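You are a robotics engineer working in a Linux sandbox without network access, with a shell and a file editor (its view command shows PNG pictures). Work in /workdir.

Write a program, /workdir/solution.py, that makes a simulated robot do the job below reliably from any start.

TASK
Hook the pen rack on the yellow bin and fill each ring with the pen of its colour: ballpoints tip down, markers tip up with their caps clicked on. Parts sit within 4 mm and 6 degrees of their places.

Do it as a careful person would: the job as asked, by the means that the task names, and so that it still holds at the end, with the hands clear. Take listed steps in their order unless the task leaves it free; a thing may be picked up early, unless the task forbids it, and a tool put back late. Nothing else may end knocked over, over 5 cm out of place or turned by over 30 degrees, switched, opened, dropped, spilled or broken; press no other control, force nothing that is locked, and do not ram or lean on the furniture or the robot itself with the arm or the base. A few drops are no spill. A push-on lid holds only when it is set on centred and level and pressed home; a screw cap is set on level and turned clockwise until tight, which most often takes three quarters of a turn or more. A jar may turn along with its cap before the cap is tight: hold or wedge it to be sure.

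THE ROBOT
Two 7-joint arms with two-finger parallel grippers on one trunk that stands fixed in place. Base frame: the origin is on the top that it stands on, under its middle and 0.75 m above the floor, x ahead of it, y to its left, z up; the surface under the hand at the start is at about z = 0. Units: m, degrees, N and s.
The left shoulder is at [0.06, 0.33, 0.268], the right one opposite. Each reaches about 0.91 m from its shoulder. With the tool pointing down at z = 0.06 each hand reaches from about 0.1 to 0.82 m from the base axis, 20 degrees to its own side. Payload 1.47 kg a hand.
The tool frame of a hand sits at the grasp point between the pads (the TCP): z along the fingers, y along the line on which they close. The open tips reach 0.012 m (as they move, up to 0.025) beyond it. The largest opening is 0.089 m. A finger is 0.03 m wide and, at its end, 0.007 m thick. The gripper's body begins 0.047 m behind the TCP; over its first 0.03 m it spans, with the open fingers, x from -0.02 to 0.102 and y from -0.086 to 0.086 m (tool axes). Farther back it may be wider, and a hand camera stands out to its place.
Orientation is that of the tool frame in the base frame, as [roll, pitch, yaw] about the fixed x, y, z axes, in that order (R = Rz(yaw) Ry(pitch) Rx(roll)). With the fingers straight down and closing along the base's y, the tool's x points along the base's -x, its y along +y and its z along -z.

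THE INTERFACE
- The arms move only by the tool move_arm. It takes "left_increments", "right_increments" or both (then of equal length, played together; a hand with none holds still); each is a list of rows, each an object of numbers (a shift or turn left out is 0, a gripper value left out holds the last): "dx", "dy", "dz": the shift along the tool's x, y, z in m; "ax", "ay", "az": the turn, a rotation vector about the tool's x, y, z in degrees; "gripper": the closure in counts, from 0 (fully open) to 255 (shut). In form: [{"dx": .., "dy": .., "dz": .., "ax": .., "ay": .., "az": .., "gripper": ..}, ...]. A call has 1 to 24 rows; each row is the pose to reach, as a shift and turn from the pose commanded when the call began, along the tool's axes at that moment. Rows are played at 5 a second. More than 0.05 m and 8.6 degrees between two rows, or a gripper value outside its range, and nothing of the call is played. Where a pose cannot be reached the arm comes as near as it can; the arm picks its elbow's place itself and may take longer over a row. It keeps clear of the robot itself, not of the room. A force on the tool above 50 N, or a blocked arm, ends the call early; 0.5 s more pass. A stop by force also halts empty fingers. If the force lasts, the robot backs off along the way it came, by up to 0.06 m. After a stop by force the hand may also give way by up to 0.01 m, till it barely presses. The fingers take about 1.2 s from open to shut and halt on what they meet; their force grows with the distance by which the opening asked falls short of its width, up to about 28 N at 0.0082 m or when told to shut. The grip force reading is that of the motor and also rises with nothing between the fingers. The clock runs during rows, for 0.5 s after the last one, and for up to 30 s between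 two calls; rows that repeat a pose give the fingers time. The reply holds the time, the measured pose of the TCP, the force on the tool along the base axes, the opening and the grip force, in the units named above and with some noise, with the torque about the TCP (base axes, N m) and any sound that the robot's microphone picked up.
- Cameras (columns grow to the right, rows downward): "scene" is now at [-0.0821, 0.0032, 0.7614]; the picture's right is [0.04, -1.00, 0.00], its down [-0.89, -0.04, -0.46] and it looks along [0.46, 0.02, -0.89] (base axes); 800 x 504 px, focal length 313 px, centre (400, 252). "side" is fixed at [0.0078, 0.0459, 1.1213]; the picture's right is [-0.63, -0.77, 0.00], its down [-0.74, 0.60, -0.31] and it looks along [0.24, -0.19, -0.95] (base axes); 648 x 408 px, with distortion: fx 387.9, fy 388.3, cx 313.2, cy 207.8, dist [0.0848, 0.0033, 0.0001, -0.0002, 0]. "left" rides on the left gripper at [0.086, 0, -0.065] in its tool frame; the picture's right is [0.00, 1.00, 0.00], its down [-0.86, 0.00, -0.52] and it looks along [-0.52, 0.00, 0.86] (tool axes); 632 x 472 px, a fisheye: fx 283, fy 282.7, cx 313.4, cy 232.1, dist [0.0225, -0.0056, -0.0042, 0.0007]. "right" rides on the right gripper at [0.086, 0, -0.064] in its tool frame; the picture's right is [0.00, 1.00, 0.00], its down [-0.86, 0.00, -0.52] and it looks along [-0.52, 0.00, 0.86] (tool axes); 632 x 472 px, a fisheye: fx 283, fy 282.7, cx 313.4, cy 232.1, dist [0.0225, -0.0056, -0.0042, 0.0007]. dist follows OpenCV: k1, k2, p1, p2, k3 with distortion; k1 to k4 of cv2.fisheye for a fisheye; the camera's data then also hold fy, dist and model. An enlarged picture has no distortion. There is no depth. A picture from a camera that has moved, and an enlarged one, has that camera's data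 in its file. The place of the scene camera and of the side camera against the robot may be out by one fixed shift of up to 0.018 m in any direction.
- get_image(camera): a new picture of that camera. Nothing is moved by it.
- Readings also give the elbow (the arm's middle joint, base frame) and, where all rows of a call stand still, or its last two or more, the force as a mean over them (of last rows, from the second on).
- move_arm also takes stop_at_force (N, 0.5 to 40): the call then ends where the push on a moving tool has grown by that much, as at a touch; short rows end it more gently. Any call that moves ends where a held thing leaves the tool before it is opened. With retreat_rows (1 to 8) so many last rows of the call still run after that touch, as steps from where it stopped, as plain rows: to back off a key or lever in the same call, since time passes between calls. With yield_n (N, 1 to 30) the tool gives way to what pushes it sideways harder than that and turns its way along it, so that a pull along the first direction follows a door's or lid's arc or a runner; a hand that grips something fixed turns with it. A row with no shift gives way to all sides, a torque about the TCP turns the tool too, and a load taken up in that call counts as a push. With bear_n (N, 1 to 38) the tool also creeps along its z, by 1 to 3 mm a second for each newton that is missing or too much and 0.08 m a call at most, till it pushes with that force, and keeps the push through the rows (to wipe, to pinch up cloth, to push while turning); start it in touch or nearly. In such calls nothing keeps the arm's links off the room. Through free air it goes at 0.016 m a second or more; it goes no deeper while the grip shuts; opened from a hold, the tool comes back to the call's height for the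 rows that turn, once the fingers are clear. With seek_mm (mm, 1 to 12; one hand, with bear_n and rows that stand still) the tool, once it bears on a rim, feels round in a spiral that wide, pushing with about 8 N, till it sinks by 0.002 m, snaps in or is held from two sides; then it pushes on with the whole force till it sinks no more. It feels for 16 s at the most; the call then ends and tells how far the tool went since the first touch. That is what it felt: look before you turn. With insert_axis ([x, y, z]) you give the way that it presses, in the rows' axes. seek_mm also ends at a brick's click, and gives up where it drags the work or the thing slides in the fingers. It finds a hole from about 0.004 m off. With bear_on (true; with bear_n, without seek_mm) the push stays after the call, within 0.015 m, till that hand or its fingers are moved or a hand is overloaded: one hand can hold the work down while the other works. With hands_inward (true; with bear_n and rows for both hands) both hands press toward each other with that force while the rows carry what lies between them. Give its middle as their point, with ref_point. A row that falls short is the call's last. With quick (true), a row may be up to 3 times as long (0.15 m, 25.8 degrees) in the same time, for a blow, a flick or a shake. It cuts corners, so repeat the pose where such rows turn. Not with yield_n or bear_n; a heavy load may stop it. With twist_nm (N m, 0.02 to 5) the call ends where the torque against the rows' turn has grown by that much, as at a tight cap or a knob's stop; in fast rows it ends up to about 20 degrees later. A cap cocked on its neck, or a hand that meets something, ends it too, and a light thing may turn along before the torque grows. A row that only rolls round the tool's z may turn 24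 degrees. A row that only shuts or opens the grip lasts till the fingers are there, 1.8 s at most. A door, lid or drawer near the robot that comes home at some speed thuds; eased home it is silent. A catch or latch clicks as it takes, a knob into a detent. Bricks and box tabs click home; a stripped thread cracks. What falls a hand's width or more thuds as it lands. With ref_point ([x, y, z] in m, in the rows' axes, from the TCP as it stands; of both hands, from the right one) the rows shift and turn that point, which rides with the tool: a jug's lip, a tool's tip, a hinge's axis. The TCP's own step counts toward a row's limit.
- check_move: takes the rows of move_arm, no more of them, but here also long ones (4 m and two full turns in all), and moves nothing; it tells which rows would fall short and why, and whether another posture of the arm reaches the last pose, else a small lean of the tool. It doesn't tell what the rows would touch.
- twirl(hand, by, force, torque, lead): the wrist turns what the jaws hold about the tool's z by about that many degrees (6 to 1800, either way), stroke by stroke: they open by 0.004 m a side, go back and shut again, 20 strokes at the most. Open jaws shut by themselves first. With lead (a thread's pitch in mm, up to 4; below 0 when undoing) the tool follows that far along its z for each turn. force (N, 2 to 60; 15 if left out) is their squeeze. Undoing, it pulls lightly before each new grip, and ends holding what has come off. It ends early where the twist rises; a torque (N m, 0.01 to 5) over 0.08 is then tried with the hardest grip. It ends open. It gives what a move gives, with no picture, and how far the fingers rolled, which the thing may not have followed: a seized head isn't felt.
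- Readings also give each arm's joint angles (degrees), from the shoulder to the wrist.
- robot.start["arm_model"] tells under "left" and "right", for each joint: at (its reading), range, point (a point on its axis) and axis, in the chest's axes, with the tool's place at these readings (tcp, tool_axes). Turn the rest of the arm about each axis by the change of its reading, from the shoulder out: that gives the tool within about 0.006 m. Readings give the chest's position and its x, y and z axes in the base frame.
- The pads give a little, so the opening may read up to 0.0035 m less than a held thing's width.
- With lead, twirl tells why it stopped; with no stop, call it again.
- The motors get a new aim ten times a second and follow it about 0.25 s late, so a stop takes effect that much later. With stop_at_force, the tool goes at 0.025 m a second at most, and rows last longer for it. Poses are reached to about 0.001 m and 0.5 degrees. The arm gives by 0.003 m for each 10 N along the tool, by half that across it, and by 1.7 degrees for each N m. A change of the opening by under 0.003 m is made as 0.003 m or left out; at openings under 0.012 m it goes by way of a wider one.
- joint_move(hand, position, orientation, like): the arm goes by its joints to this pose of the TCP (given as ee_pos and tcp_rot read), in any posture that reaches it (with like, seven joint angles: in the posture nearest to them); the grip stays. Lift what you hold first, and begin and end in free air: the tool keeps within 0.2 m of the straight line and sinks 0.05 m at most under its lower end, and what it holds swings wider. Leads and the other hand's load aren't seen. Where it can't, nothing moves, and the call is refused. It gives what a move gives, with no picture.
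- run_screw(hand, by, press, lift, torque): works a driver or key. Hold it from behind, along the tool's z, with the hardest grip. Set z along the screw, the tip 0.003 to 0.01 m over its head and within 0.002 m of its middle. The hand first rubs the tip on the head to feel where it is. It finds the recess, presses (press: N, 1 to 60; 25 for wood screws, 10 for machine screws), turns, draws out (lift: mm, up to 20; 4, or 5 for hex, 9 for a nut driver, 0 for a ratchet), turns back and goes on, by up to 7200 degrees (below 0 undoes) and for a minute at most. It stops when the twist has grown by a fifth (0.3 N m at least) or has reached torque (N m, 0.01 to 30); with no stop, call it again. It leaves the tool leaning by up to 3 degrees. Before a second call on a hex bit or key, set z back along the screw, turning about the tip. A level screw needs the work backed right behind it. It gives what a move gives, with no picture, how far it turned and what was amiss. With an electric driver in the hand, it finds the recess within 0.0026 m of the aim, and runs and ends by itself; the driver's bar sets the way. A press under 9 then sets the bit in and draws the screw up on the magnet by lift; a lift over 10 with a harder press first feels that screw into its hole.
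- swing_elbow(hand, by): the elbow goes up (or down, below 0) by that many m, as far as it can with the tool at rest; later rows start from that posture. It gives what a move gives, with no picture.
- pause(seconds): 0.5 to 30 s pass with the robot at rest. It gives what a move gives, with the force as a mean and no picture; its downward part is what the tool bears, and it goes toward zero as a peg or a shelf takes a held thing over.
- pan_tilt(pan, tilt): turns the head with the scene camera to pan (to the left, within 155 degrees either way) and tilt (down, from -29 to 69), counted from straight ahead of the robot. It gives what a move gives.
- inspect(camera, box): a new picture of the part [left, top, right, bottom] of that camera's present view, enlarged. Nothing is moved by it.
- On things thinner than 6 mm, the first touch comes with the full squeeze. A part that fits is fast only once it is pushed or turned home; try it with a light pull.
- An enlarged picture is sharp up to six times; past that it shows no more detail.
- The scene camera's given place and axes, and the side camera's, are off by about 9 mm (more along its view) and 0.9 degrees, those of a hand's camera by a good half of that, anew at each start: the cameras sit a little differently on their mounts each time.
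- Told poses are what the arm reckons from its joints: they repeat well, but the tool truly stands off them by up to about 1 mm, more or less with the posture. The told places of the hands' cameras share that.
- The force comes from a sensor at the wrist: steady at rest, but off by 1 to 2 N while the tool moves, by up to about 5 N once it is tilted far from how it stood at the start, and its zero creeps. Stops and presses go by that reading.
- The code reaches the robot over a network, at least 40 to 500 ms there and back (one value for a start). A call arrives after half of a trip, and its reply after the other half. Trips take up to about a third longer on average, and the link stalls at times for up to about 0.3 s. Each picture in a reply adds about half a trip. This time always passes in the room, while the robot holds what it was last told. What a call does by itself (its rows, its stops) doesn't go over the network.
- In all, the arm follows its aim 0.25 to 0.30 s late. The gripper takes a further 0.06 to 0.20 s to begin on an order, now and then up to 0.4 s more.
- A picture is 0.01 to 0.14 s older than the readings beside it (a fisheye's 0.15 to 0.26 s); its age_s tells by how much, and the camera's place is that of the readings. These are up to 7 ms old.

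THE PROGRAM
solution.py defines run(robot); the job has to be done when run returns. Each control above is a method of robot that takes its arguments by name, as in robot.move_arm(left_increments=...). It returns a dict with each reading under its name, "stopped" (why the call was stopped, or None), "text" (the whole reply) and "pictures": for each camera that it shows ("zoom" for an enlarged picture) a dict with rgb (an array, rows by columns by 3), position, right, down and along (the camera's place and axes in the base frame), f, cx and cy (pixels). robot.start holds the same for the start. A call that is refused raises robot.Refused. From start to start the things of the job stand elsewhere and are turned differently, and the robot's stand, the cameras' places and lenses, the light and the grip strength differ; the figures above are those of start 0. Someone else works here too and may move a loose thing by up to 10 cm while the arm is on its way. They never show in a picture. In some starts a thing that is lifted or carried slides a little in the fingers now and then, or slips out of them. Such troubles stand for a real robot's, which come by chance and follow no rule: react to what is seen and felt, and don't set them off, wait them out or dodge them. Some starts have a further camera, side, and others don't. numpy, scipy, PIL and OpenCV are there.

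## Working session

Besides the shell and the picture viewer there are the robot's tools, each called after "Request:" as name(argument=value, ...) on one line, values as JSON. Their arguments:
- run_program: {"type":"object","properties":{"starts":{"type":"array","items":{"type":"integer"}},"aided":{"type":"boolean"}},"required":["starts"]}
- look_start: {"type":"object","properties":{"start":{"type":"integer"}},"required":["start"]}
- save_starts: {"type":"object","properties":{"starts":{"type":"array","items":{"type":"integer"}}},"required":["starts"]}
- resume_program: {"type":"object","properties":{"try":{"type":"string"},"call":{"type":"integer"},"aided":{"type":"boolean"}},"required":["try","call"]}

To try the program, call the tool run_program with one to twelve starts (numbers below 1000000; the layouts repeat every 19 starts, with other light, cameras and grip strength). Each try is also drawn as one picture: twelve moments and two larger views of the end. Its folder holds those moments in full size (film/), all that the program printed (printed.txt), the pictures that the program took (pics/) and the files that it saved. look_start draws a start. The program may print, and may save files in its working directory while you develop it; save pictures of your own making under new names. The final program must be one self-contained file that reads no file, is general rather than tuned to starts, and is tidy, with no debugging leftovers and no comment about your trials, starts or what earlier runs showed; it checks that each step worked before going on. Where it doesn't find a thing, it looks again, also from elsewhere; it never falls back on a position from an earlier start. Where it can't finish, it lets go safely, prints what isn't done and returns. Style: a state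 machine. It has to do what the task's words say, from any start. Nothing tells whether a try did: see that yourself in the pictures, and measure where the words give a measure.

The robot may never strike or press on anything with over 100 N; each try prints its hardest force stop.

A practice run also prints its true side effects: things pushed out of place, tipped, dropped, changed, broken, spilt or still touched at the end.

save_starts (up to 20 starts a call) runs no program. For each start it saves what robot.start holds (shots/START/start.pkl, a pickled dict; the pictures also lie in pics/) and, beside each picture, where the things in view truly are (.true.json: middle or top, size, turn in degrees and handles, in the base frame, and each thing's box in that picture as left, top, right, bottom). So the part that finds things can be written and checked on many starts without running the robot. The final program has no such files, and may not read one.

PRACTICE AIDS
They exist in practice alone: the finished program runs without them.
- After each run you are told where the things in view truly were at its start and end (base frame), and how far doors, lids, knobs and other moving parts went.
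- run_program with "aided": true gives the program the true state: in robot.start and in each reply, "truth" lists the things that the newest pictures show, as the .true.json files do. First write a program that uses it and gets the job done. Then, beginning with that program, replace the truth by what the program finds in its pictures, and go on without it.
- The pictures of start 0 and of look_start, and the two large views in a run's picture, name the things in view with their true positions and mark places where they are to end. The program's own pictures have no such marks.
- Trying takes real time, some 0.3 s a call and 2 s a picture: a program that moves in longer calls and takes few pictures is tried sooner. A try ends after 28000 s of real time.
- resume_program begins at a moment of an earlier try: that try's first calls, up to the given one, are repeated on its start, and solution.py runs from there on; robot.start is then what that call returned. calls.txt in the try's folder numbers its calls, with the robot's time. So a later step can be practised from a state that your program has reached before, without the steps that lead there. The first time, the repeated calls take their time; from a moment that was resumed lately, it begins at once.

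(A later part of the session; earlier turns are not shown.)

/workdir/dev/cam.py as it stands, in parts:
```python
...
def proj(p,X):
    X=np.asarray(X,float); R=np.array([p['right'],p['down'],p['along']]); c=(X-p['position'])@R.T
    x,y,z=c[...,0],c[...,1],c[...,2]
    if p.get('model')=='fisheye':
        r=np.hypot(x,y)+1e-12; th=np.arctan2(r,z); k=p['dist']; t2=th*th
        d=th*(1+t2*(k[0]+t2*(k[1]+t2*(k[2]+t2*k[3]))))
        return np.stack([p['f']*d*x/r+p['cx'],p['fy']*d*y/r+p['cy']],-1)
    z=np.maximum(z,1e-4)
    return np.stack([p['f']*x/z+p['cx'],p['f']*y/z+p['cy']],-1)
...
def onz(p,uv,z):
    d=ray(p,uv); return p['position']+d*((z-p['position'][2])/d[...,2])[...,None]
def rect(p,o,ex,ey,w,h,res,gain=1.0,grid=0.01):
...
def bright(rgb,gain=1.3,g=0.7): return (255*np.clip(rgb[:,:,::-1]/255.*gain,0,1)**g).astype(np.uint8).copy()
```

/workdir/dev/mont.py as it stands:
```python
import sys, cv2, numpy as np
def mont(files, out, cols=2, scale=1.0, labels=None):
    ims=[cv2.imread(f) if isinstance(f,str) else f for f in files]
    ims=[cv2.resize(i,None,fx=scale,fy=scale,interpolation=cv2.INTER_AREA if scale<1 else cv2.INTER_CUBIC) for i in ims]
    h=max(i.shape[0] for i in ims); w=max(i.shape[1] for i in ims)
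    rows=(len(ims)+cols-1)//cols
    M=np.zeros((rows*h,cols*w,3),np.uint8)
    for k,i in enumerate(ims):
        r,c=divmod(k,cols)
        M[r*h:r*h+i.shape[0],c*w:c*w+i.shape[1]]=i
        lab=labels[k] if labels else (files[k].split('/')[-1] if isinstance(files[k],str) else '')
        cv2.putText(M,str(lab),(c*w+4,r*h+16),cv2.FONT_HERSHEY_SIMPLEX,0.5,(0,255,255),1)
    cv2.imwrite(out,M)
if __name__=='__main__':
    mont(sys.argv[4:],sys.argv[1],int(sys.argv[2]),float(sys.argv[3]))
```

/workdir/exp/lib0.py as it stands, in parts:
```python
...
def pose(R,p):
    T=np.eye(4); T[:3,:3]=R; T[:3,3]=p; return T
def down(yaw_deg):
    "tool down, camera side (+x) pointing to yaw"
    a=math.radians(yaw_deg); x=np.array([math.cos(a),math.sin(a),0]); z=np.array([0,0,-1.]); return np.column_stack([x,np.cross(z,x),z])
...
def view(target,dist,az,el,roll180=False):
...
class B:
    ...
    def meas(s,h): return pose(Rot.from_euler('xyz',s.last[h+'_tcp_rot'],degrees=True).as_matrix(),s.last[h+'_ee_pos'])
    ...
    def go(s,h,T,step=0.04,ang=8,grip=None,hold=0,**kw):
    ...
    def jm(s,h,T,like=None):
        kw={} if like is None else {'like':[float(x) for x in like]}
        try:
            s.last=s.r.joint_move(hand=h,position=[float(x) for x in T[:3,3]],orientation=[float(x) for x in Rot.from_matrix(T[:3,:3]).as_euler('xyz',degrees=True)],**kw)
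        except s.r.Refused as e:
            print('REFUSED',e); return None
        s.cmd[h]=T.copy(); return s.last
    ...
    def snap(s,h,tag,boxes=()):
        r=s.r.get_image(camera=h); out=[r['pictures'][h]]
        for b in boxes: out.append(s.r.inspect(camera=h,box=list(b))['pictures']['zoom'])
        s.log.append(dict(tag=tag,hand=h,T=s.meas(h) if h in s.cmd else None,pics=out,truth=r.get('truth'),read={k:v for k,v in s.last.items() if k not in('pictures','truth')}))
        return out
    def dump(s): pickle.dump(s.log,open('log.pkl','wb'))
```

View /workdir/dev/m.png

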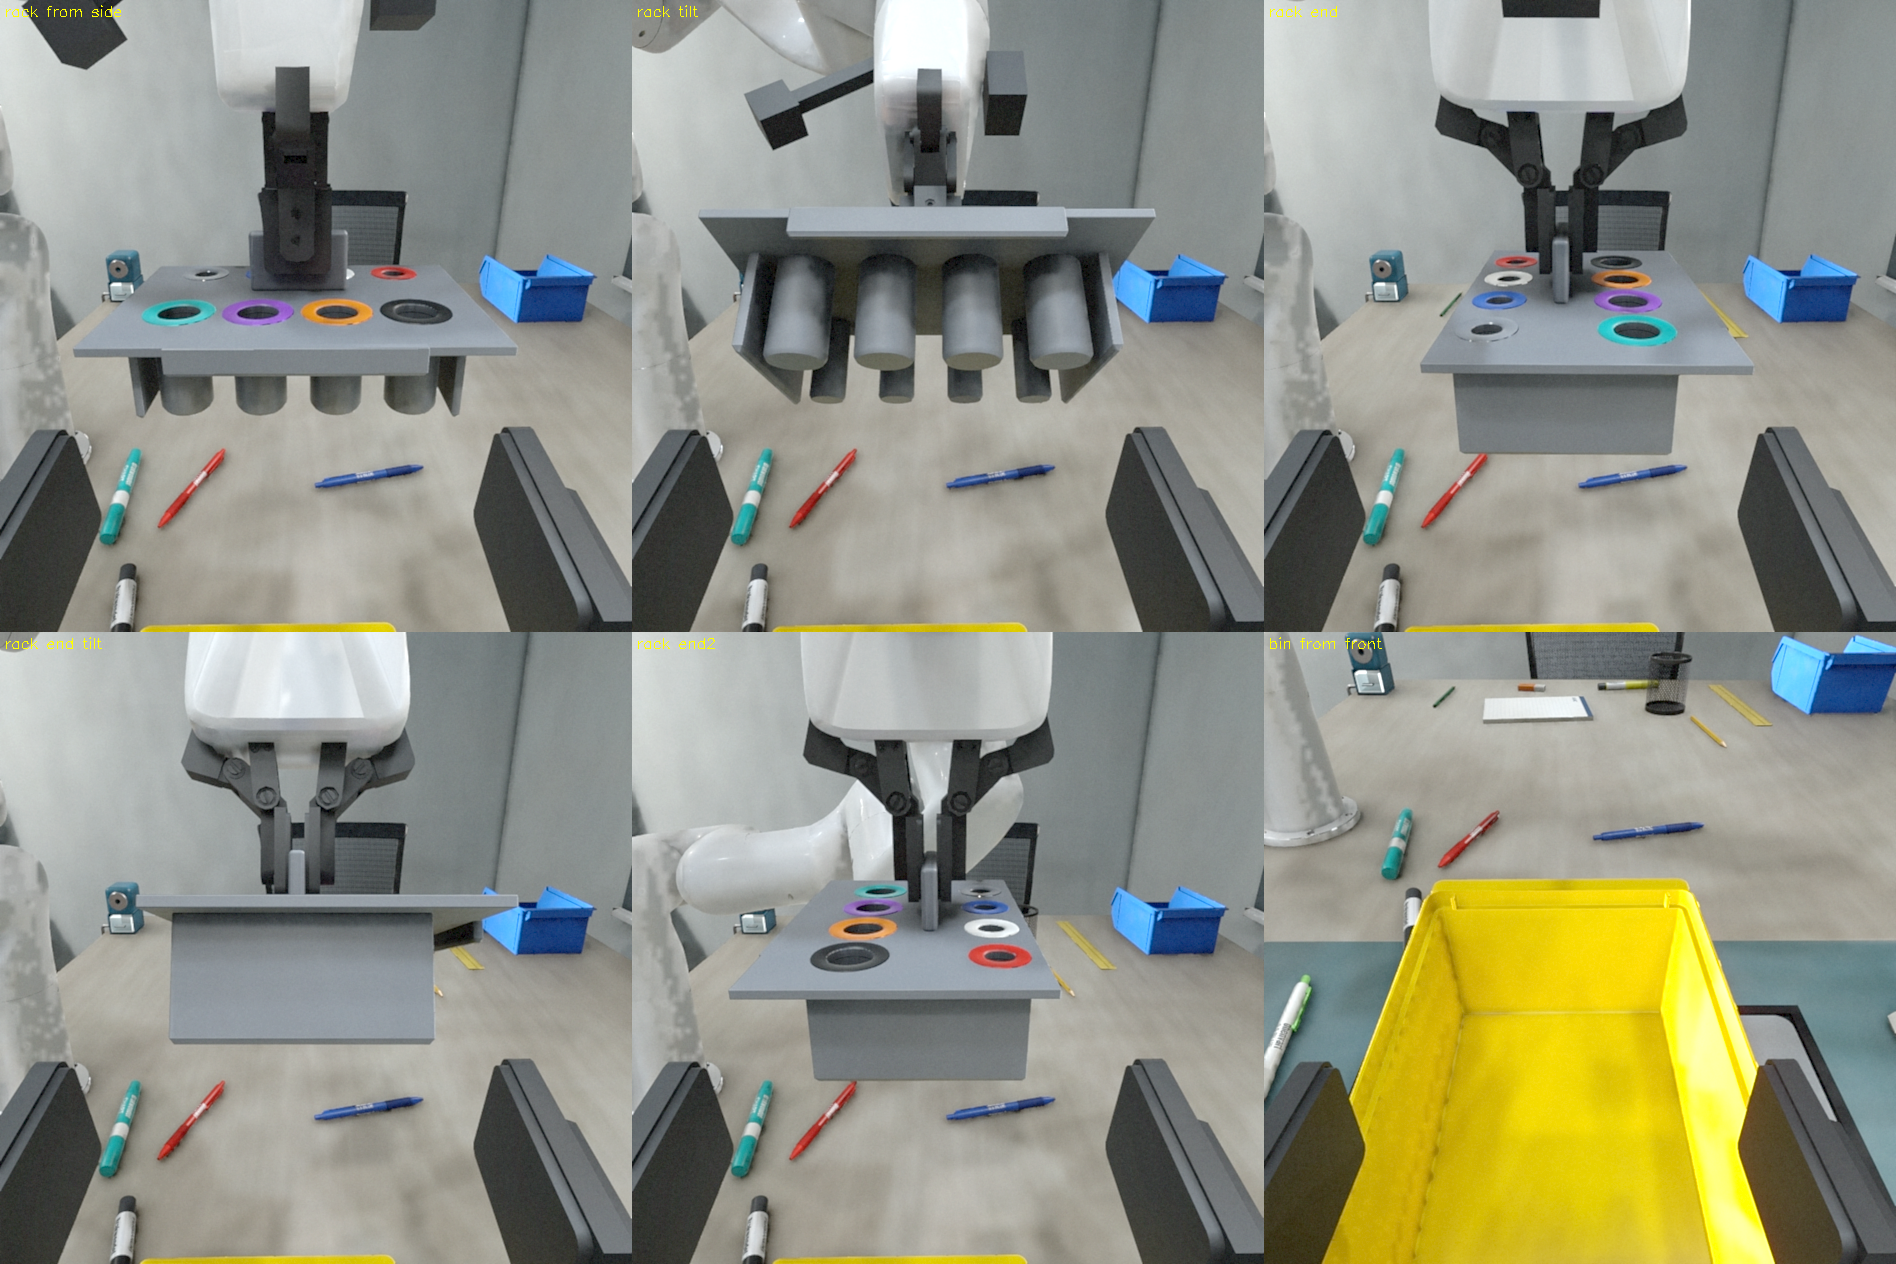

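View /workdir/dev/m2.png

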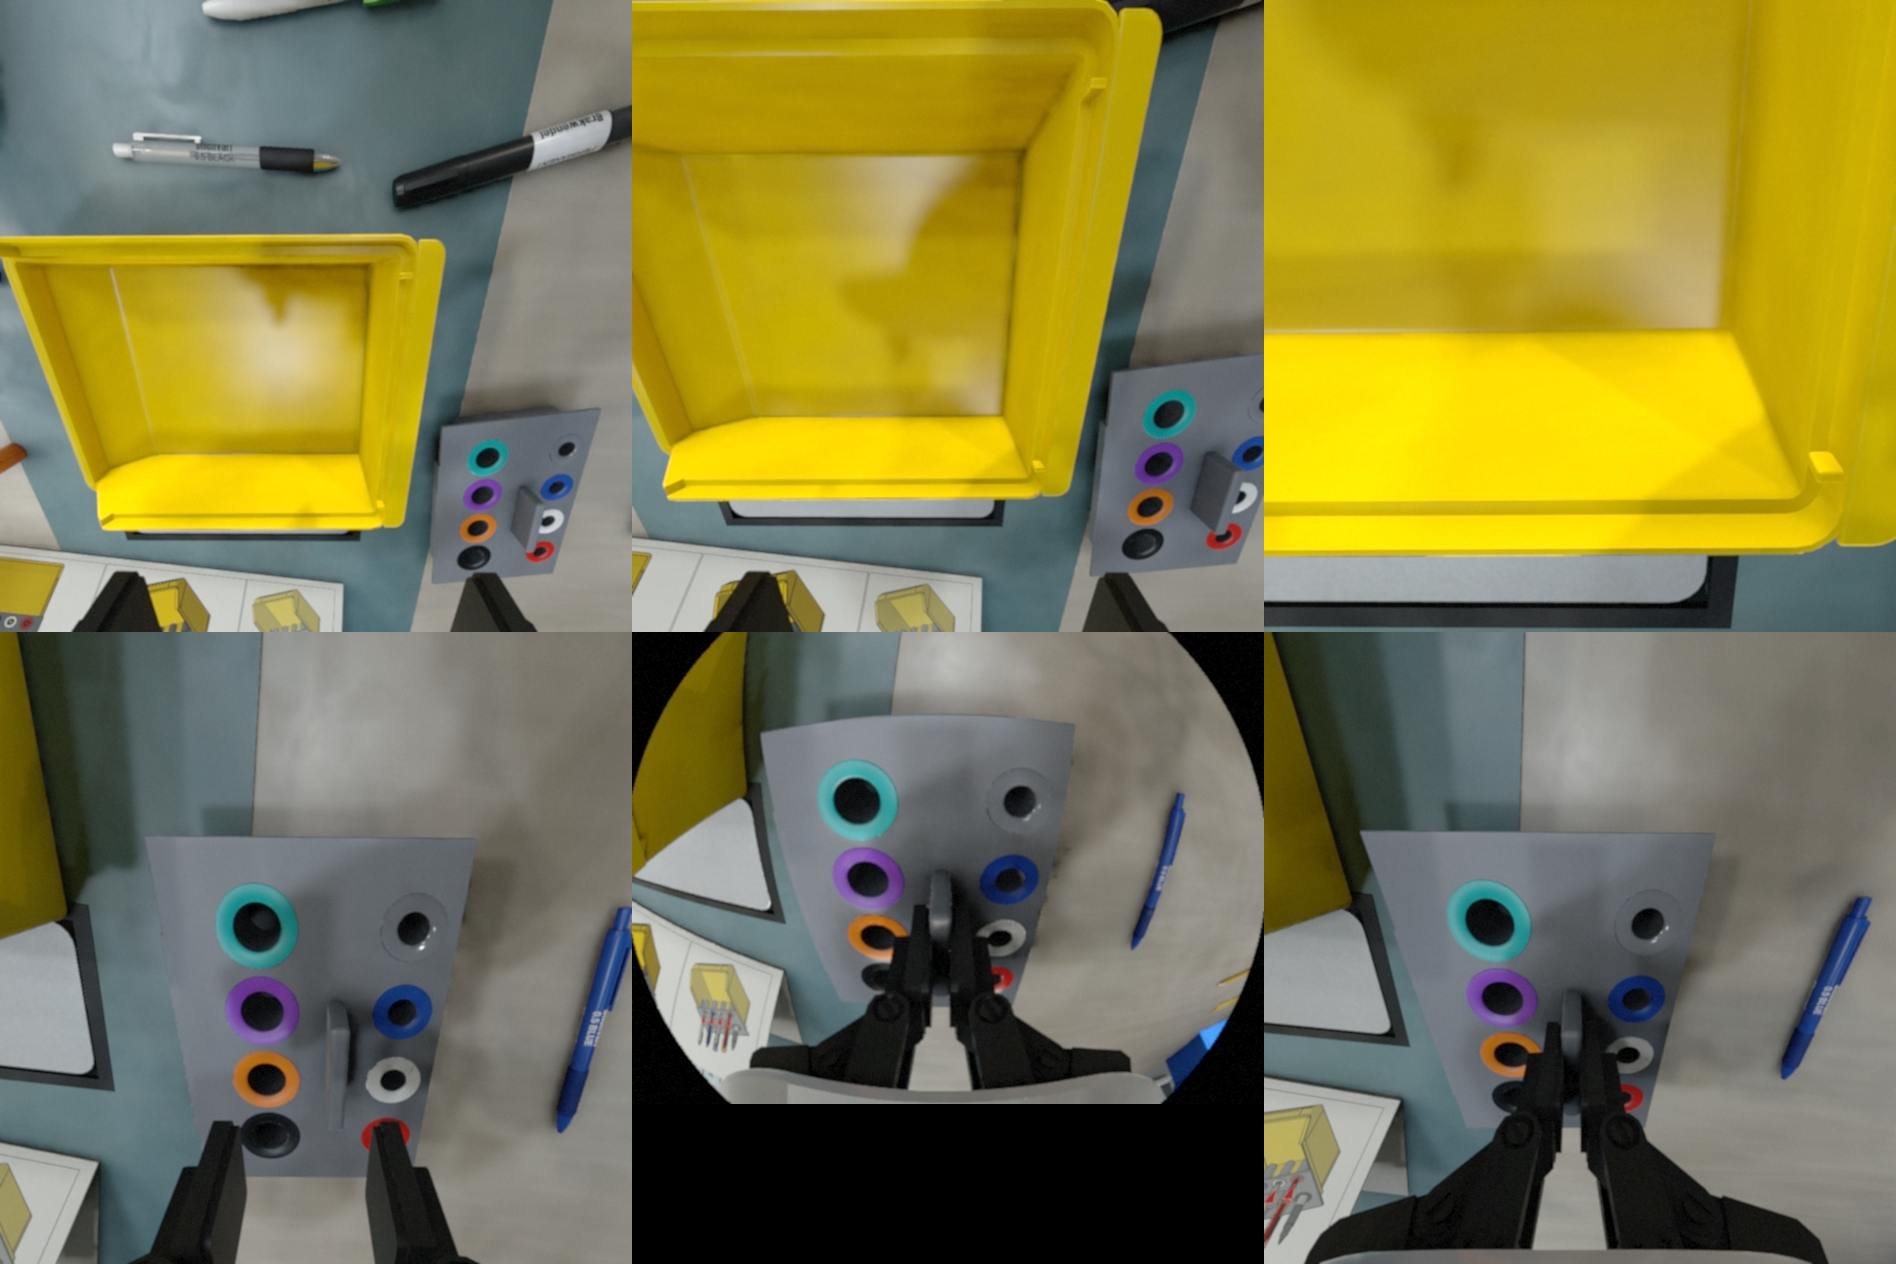

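```bash
cd /workdir; cat exp/lib0.py - > solution.py <<'E'
def run(robot):
    b=B(robot); t0=time.time()
    rack=np.array([0.487,0.139,0.054]); Z=[(206,126,426,346)]
    def zs(h,tag,box):
        p=robot.inspect(camera=h,box=list(box)); b.log.append(dict(tag=tag,hand=h,T=b.meas(h) if h in b.cmd else None,pics=[p['pictures']['zoom']],truth=p.get('truth'),read={k:v for k,v in b.last.items() if k not in('pictures','truth')}))
    b.go('right',pose(down(180),[0.35,-0.45,0.33]))
    for az,el,d in[(180,65,.27),(130,65,.25),(90,75,.25),(40,75,.27),(220,70,.33)]:
        if b.jm('left',view(rack,d,az,el)): b.snap('left','rack',Z)
    b.jm('left',view(rack,0.16,110,50)); zs('left','ringclose',(226,146,406,326))
    b.go('left',view(rack,0.3,110,55))
    for nm,c,az in[('blue',[0.486,0.3],104),('red',[0.27,0.278],-19+90),('teal',[0.191,0.273],7+0),('black',[0.251,0.098],14),('clear',[0.25,-0.075],90),('white',[0.186,-0.023],90)]:
        T=view(np.r_[c,0.005],0.24,az,85)
        b.go('left',pose(b.cmd['left'][:3,:3],np.r_[b.cmd['left'][:2,3],0.26]))
        if b.jm('left',pose(T[:3,:3],np.r_[T[:2,3],0.26])):
            b.go('left',T); zs('left',nm,(213,132,413,332))
    b.go('left',pose(b.cmd['left'][:3,:3],np.r_[b.cmd['left'][:2,3],0.3]))
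    binr=np.array([0.381,-0.03,0.11])
    for az,el,d in[(180,80,.25),(90,75,.25),(130,55,.25)]:
        if b.jm('left',view(binr,d,az,el)): zs('left','bin',(163,82,463,382))
    b.jm('left',view([0.381,0.02,0.1],0.25,95,20)); zs('left','binback',(193,112,433,352))
    b.go('left',view([0.381,0.1,0.2],0.3,95,45))
    if b.jm('left',view([0.0,0.0,0.4],0.5,50,10)): b.snap('left','pole',[(113,32,513,432)])
    b.jm('left',pose(down(180),[0.35,0.45,0.33]))
    for nm,c,az in[('orange',[0.178,-0.211],0),('purple',[0.189,-0.29],0),('cap',[0.313,-0.261],180)]:
        T=view(np.r_[c,0.005],0.27,az,80)
        if b.jm('right',T): zs('right',nm,(213,132,413,332))
    for az,el,d in[(180,65,.27),(230,65,.25),(270,65,.3)]:
        if b.jm('right',view(rack,d+.05,az,el)): zs('right','rack',Z[0])
    print(time.time()-t0)
    b.dump()
E
```

```text
(no output)
```

Request:
run_program(starts=[1], aided=true)

```text
start 1: the program ran to its end; ended at 84 s after 67 calls; force stops 0; side effects: none; picture: runs/006_start1/film.png
truly, at the start (base frame, m): pen rack middle [0.487, 0.139, 0.038], turned 98.0 degrees; permanent marker middle [0.251, 0.098, 0.009], turned 14.0 degrees; chart marker middle [0.178, -0.211, 0.008], turned 169.0 degrees; chart marker middle [0.189, -0.29, 0.008], turned 167.0 degrees; chart marker middle [0.191, 0.273, 0.009], turned -83.0 degrees; ballpoint pen middle [0.27, 0.278, 0.005], turned 161.0 degrees; ballpoint pen middle [0.186, -0.023, 0.005], turned -173.0 degrees; ballpoint pen middle [0.486, 0.3, 0.005], turned -76.0 degrees; ballpoint pen middle [0.25, -0.075, 0.005], turned -1.0 degrees; marker cap middle [0.455, -0.3, 0.021], turned -125.0 degrees; marker cap middle [0.313, -0.261, 0.021], turned -43.0 degrees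; parts bin middle [0.381, -0.086, 0.055], turned -89.0 degrees; marker cap middle [0.264, 0.045, 0.01], turned 14.0 degrees; clear pen button middle [0.249, -0.145, 0.005], slid to -0.0 (shut 0.0, open 0.005); jack carrier middle [0.33, -0.38, 0.023], turned -90.0 degrees; marker cap middle [0.198, 0.219, 0.009], turned -83.0 degrees
truly, at the end (base frame, m): pen rack middle [0.487, 0.139, 0.038], turned 98.0 degrees; permanent marker middle [0.251, 0.098, 0.009], turned 14.0 degrees; chart marker middle [0.178, -0.211, 0.008], turned 169.0 degrees; chart marker middle [0.189, -0.29, 0.008], turned 167.0 degrees; chart marker middle [0.191, 0.273, 0.009], turned -83.0 degrees; ballpoint pen middle [0.27, 0.278, 0.005], turned 161.0 degrees; ballpoint pen middle [0.186, -0.023, 0.005], turned -173.0 degrees; ballpoint pen middle [0.486, 0.3, 0.005], turned -76.0 degrees; ballpoint pen middle [0.25, -0.075, 0.005], turned -1.0 degrees; marker cap middle [0.455, -0.3, 0.021], turned -125.0 degrees; marker cap middle [0.313, -0.261, 0.021], turned -43.0 degrees; parts bin middle [0.381, -0.086, 0.055], turned -89.0 degrees; cable box lid middle [0.506, -0.1, -0.001], turned to -0.0 degrees (shut 0.0, open 105.0); pen bin leaflet middle [0.682, -0.213, 0.133], turned -99.0 degrees; marker cap middle [0.264, 0.045, 0.01], turned 14.0 degrees; red pen button middle [0.293, 0.344, 0.005], slid to -0.0 (shut 0.0, open 0.005)
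truly, parts that move: clear pen button slides from 0 (shut) to 5 (open) mm: -0 at the start, -0 to -0 on the way, -0 at the end; white pen button slides from 0 (shut) to 5 (open) mm: -0 at the start, -0 to -0 on the way, -0 at the end; red pen button slides from 0 (shut) to 5 (open) mm: -0 at the start, -0 to -0 on the way, -0 at the end; blue pen button slides from 0 (shut) to 5 (open) mm: -0 at the start, -0 to -0 on the way, -0 at the end; cable box lid turns from 0 (shut) to 105 (open) degrees: -0 at the start, -0 to -0 on the way, -0 at the end
REFUSED it found no way there; nothing moved
REFUSED it found no way there; nothing moved
111.28432154655457
```

```bash
cd /workdir; python3 - <<'E'
import sys; sys.path.insert(0,'dev')
from cam import *
from mont import mont
L=pickle.load(open('runs/006_start1/log.pkl','rb'))
print([(i,l['tag']) for i,l in enumerate(L)])
S=[l for l in L if l['tag'] in('blue','red','teal','black','clear','white','orange','purple','cap')]
mont([bright(l['pics'][-1]['rgb'],1.3,0.7) for l in S],'dev/m.png',3,0.9,labels=[l['tag'] for l in S])
S=[l for l in L if l['tag'] in('ringclose','bin','binback','pole')]
mont([bright(l['pics'][-1]['rgb'],1.2,0.75) for l in S],'dev/m2.png',3,1,labels=[l['tag'] for l in S])
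E
```

```text
[(0, 'rack'), (1, 'rack'), (2, 'rack'), (3, 'rack'), (4, 'rack'), (5, 'ringclose'), (6, 'blue'), (7, 'red'), (8, 'teal'), (9, 'black'), (10, 'clear'), (11, 'white'), (12, 'bin'), (13, 'bin'), (14, 'bin'), (15, 'binback'), (16, 'pole'), (17, 'orange'), (18, 'purple'), (19, 'rack'), (20, 'rack')]
```

View /workdir/dev/m.png

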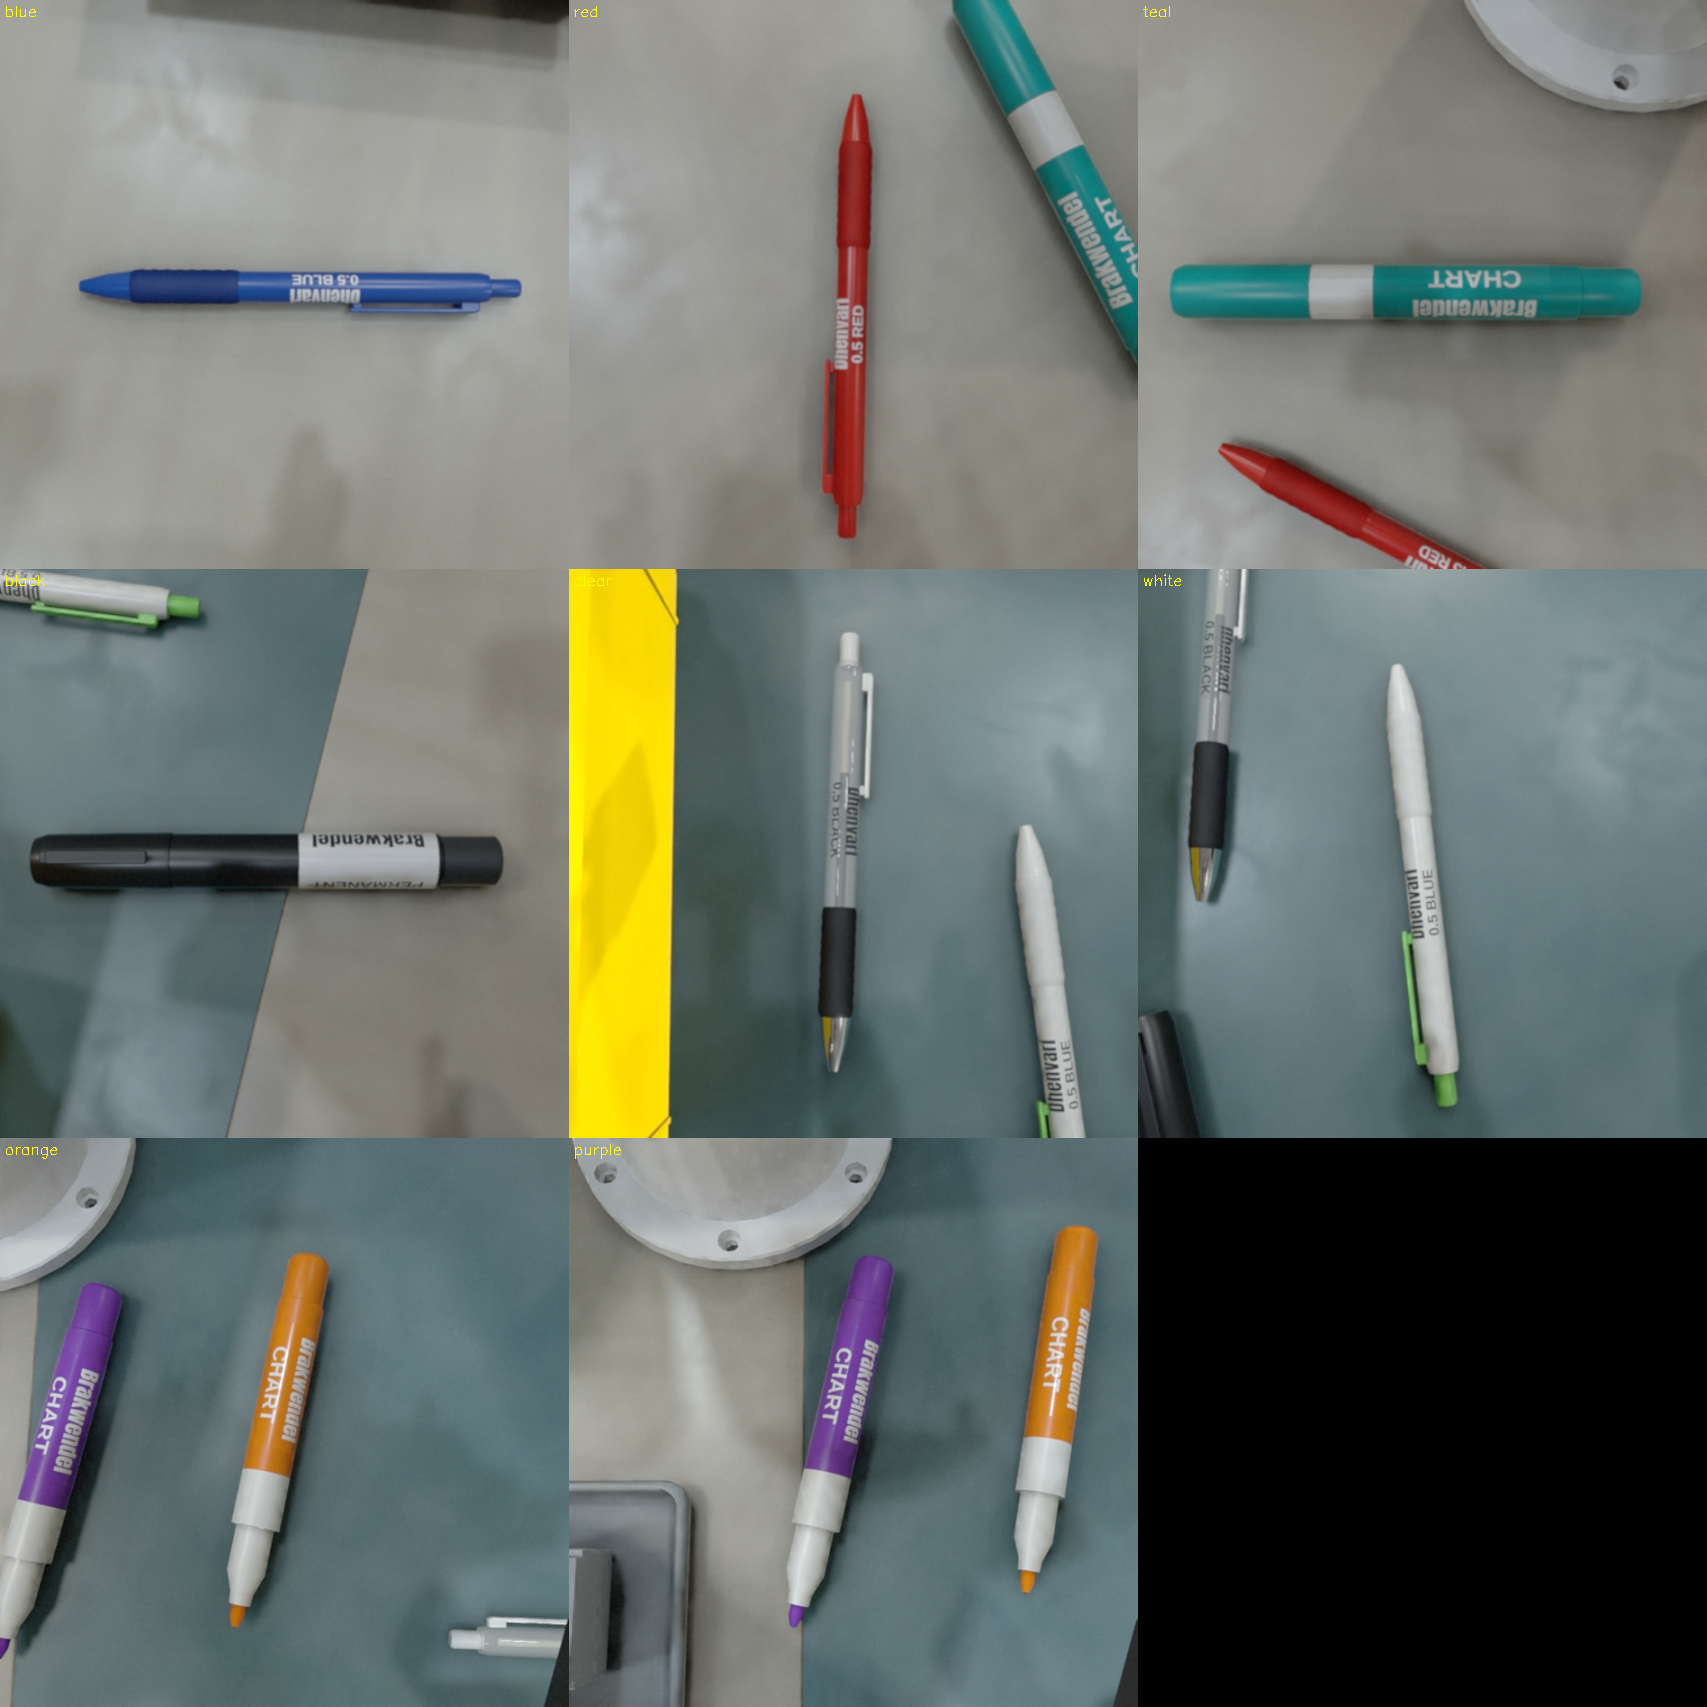

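View /workdir/dev/m2.png

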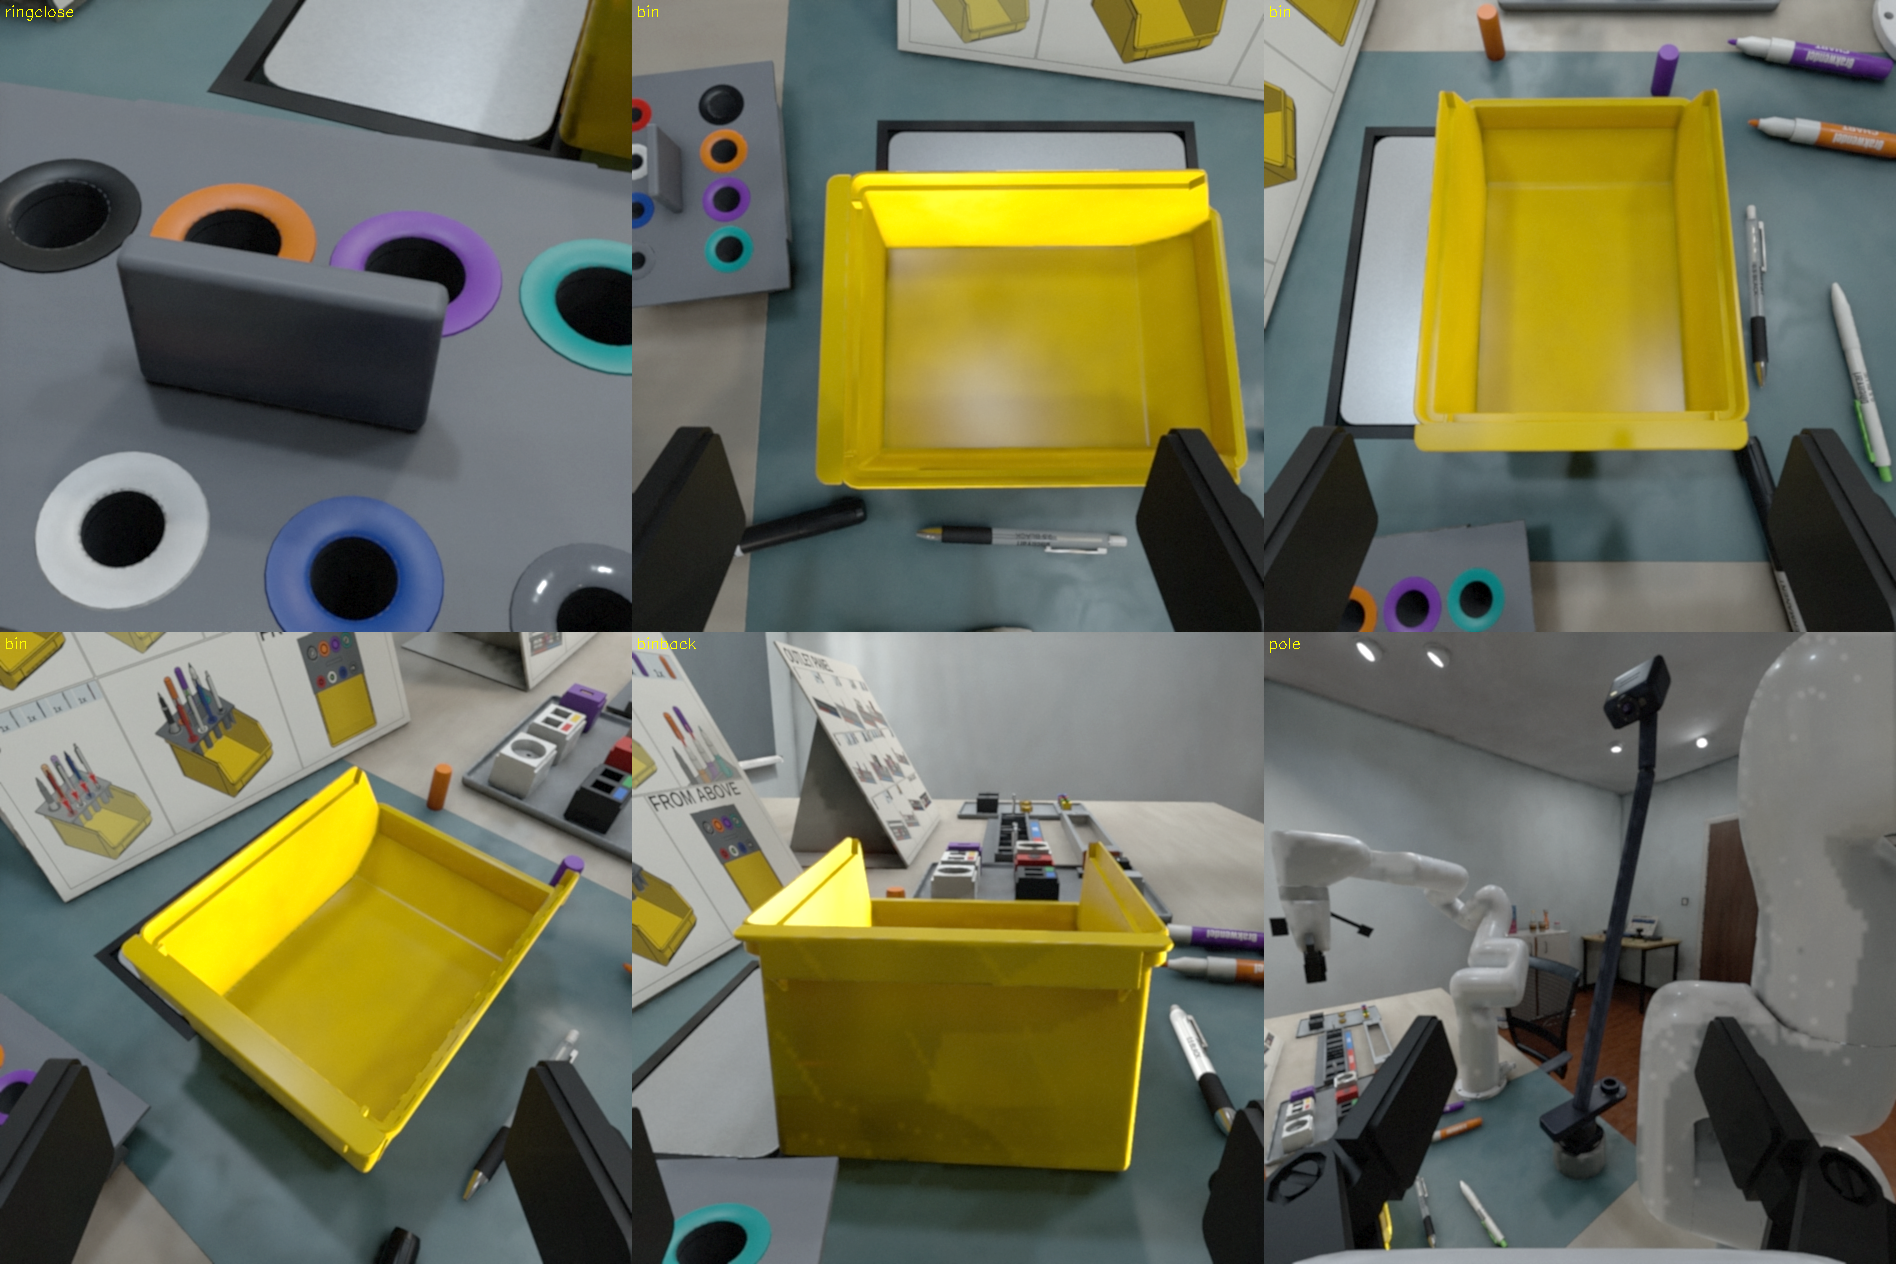

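```bash
cd /workdir; cat > dev/ba.py <<'E'
import sys; sys.path.insert(0,'dev')
from cam import *
from scipy.spatial.transform import Rotation as Rot
from scipy.optimize import least_squares
from scipy.ndimage import gaussian_filter1d
def fix(p,m,half=0.0):
    q=dict(p); R=np.array([p['right'],p['down'],p['along']]).T
    R=Rot.from_matrix(R).as_matrix()
    q['position']=p['position']+R@m[:3]; R=R@Rot.from_rotvec(m[3:6]).as_matrix()
    q['right'],q['down'],q['along']=R.T; q['cx']=p['cx']+half; q['cy']=p['cy']+half
    return q
def samp(p,X):
    m=proj(p,X).astype(np.float32); sh=m.shape[:-1]; m=m.reshape(-1,sh[-1],2)
    return cv2.remap(np.sqrt(p['rgb'].astype(np.float32)),m[...,0],m[...,1],cv2.INTER_LINEAR).reshape(*sh,3)
def rings(g):
    return np.array([[u,v] for u in(-g[0],g[0]) for v in np.array([-1.5,-.5,.5,1.5])*g[1]])
def toW(ps,P):
    c,s=np.cos(ps[3]),np.sin(ps[3]); return np.stack([ps[0]+c*P[...,0]-s*P[...,1],ps[1]+s*P[...,0]+c*P[...,1],ps[2]+0*P[...,0]],-1)
def edges(p,ps,g,rng):
    out=[]
    t=np.arange(-rng,rng+1e-9,0.0001); a=np.linspace(0,2*np.pi,48,endpoint=False); n=np.c_[np.cos(a),np.sin(a)]
    for k,c in enumerate(rings(g)):
      for kind in (0,1):
        r=g[2+(k>=4)+2*kind]
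        P=c+n[:,None,:]*(r+t)[None,:,None]; X=toW(ps,P); col=samp(p,X)
        d=np.linalg.norm(gaussian_filter1d(col,3,axis=1,order=1),axis=-1); i=d.argmax(1)
        ok=(i>1)&(i<len(t)-2)&(d.max(1)>0.08)
        uv=proj(p,X[np.arange(48),i]); ok&=(uv>3).all(1)&(uv[:,0]<p['rgb'].shape[1]-3)&(uv[:,1]<p['rgb'].shape[0]-3)
        out+= [(k,kind,*w) for w in uv[ok]]
    return np.array(out)
def solve(pics,ps,m,g,free_g=True,rngs=(0.003,0.002,0.001,0.0008),fixz=None,verbose=True):
    for rng in rngs:
        E=[edges(fix(p,m),ps,g,rng) for p in pics]
        def res(x,split=False):
            ps_,m_,g_=x[:4],x[4:10],x[10:]; o=[]
            for p,e in zip(pics,E):
                q=fix(p,m_); k=e[:,0].astype(int); kind=e[:,1].astype(int)
                X=onz(q,e[:,2:],ps_[2]+kind*g_[6]); C=toW(ps_,rings(g_))[k]
                o.append((np.linalg.norm((X-C)[:,:2],axis=1)-g_[2+(k>=4)+2*kind])/0.0003)
            if split: return o
            o.append(m_[:3]/0.005); o.append(m_[3:]/0.01); o.append((g_-g)/(0.003 if free_g else 1e-6))
            o.append([(g_[1]-0.035)/1e-6])
            if fixz: o.append([(ps_[2]-fixz)/1e-5])
            return np.concatenate(o)
        r=least_squares(res,np.r_[ps,m,g],loss='soft_l1',x_scale=0.001); ps,m,g=r.x[:4],r.x[4:10],r.x[10:]
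    if verbose:
        print('pose',np.round(ps[:3],4),np.degrees(ps[3]),'mount mm',np.round(m[:3]*1000,2),'deg',np.round(np.degrees(m[3:]),2),'geom',np.round(g*1000,2))
        print([ (len(o),round(float(np.median(abs(o))*0.3),3)) for o in res(r.x,True)])
    return ps,m,g
def coarse(p,ps,g,m):
    best=None; a=np.linspace(0,2*np.pi,16,endpoint=False); n=np.c_[np.cos(a),np.sin(a)]
    C=rings(g); q=fix(p,m)
    for dx in np.arange(-.012,.0121,.001):
        for dy in np.arange(-.012,.0121,.001):
            P=np.concatenate([C[:,None]+n*np.array([.007]*4+[.004]*4)[:,None,None],C[:,None]+n*np.array([.012]*4+[.009]*4)[:,None,None]],1)
            c=samp(q,toW(ps+[dx,dy,0,0],P)).max(-1); s=c[:,16:].mean()-c[:,:16].mean()
            if best is None or s>best[0]: best=(s,dx,dy)
    return ps+[best[1],best[2],0,0]
if __name__=='__main__':
    L=pickle.load(open('runs/006_start1/log.pkl','rb'))
    pics=[l['pics'][-1] for l in L[:5]]
    a=np.radians(98); ps=np.array([0.487+0.012*np.cos(a),0.139+0.012*np.sin(a),0.054,a]); g=np.array([.03,.035,.0157,.0128,.009,.0058,0.]); m=np.zeros(6)
    cs=[coarse(p,ps,g,m) for p in pics]; print(np.round(cs,4))
    obs=[proj(p,toW(c,rings(g))) for p,c in zip(pics,cs)]
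    r=least_squares(lambda x:np.concatenate([(proj(fix(p,x[4:]),toW(x[:4],rings(g)))-o).ravel()/3 for p,o in zip(pics,obs)]+[x[4:7]/.005,x[7:]/.01]),np.r_[ps,m],x_scale=.001)
    ps,m,g=solve(pics,r.x[:4],r.x[4:],g)
    pickle.dump((ps,m,g),open('dev/cal006.pkl','wb'))
    for p in pics:
        solve([p],ps,m,g,free_g=False,rngs=(0.001,),fixz=ps[2])
    ex=np.array([np.cos(ps[3]),np.sin(ps[3]),0]); ey=np.array([ex[1],-ex[0],0])
    cv2.imwrite('dev/m.png',np.hstack([rect(fix(p,m),ps[:3],ex,ey,640,720,0.00025,1.5) for p in pics[:3]]))
E
python3 dev/ba.py
```

```text
[[0.4803 0.1509 0.054  1.7104]
 [0.4823 0.1529 0.054  1.7104]
 [0.4873 0.1509 0.054  1.7104]
 [0.4883 0.1479 0.054  1.7104]
 [0.4803 0.1469 0.054  1.7104]]
pose [0.4843 0.1485 0.0475] 99.23480823942755 mount mm [ 4.96 -0.13  3.75] deg [ 0.18 -0.53 -1.48] geom [30.28 35.   15.77 12.8   9.12  6.   -0.31]
[(750, 0.271), (748, 0.328), (766, 0.109), (759, 0.107), (725, 0.098)]
pose [0.484  0.1503 0.0475] 97.78102977944735 mount mm [0.01 1.48 3.78] deg [ 0.33  0.23 -0.1 ] geom [30.28 35.   15.77 12.8   9.12  6.   -0.31]
[(757, 0.094)]
pose [0.4849 0.1506 0.0475] 97.73426294674712 mount mm [-0.01  1.29  3.17] deg [ 0.27  0.17 -0.08] geom [30.28 35.   15.77 12.8   9.12  6.   -0.31]
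[(763, 0.086)]
pose [0.486  0.1491 0.0475] 97.70204595890674 mount mm [-0.    0.82  3.85] deg [ 0.24  0.29 -0.07] geom [30.28 35.   15.77 12.8   9.12  6.   -0.31]
[(764, 0.095)]
pose [0.4855 0.1473 0.0475] 97.64989804713463 mount mm [-0.01  0.77  3.4 ] deg [ 0.37  0.23 -0.06] geom [30.28 35.   15.77 12.8   9.12  6.   -0.31]
[(760, 0.086)]
pose [0.4833 0.1495 0.0475] 97.64801256534815 mount mm [0.   1.12 3.67] deg [ 0.33  0.05 -0.02] geom [30.28 35.   15.77 12.8   9.12  6.   -0.31]
[(733, 0.087)]
```

View /workdir/dev/m.png

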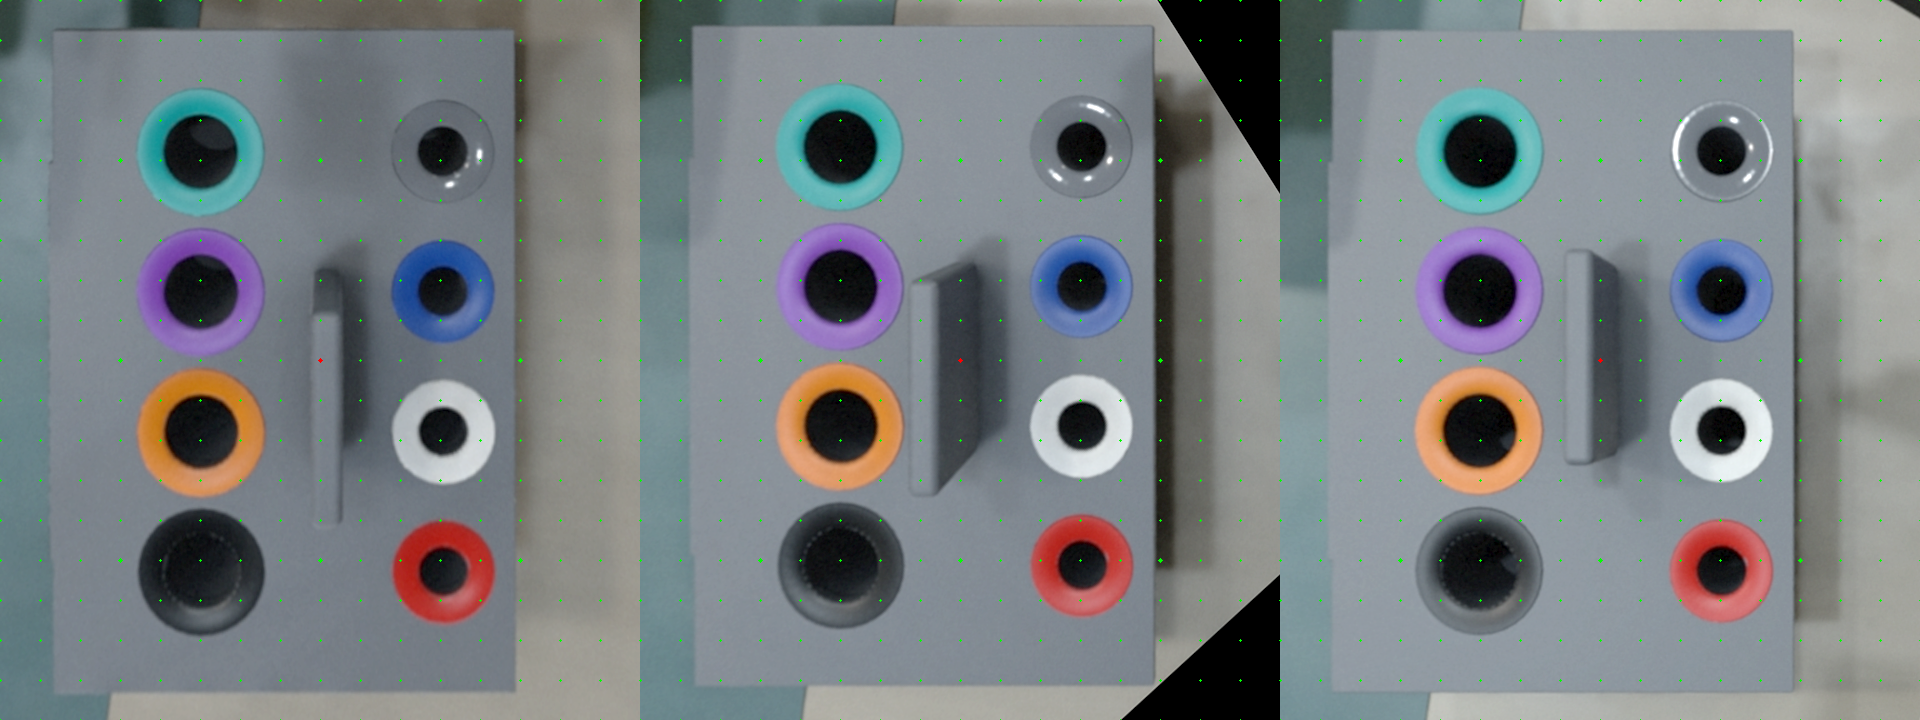

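```bash
cd /workdir; python3 - <<'E'
import sys; sys.path.insert(0,'dev')
from ba import *
L=pickle.load(open('runs/005_start1/log.pkl','rb'))
out=[]
for i,ex in((5,0),(7,1)):
    l=L[i]; rd=l['read']; R=Rot.from_euler('xyz',rd['left_tcp_rot'],degrees=True).as_matrix(); p=np.array(rd['left_ee_pos'])
    im=rect(l['pics'][0],p-R[:,2]*0.05,R[:,ex],R[:,2],900,1000,0.0004,1.6); out.append(im)
cv2.imwrite('dev/m.png',np.hstack(out))
L=pickle.load(open('runs/006_start1/log.pkl','rb'))
m=np.array([0,.001,.0037,*np.radians([.3,.18,-.06])])
a=np.radians(-89); ex=np.array([np.cos(a),np.sin(a),0]); ey=np.array([ex[1],-ex[0],0])
out=[rect(fix(L[i]['pics'][0],m),[0.381,-0.086,0.11],ex,ey,900,660,0.0003,1.1) for i in (12,13,14)]
out.append(rect(fix(L[15]['pics'][0],m),np.array([0.381,-0.086,0.06])-ex*0.119,-ey,[0,0,-1],900,660,0.0003,1.3))
cv2.imwrite('dev/m2.png',np.vstack([np.hstack(out[:2]),np.hstack(out[2:])]))
E
```

```text
(no output)
```

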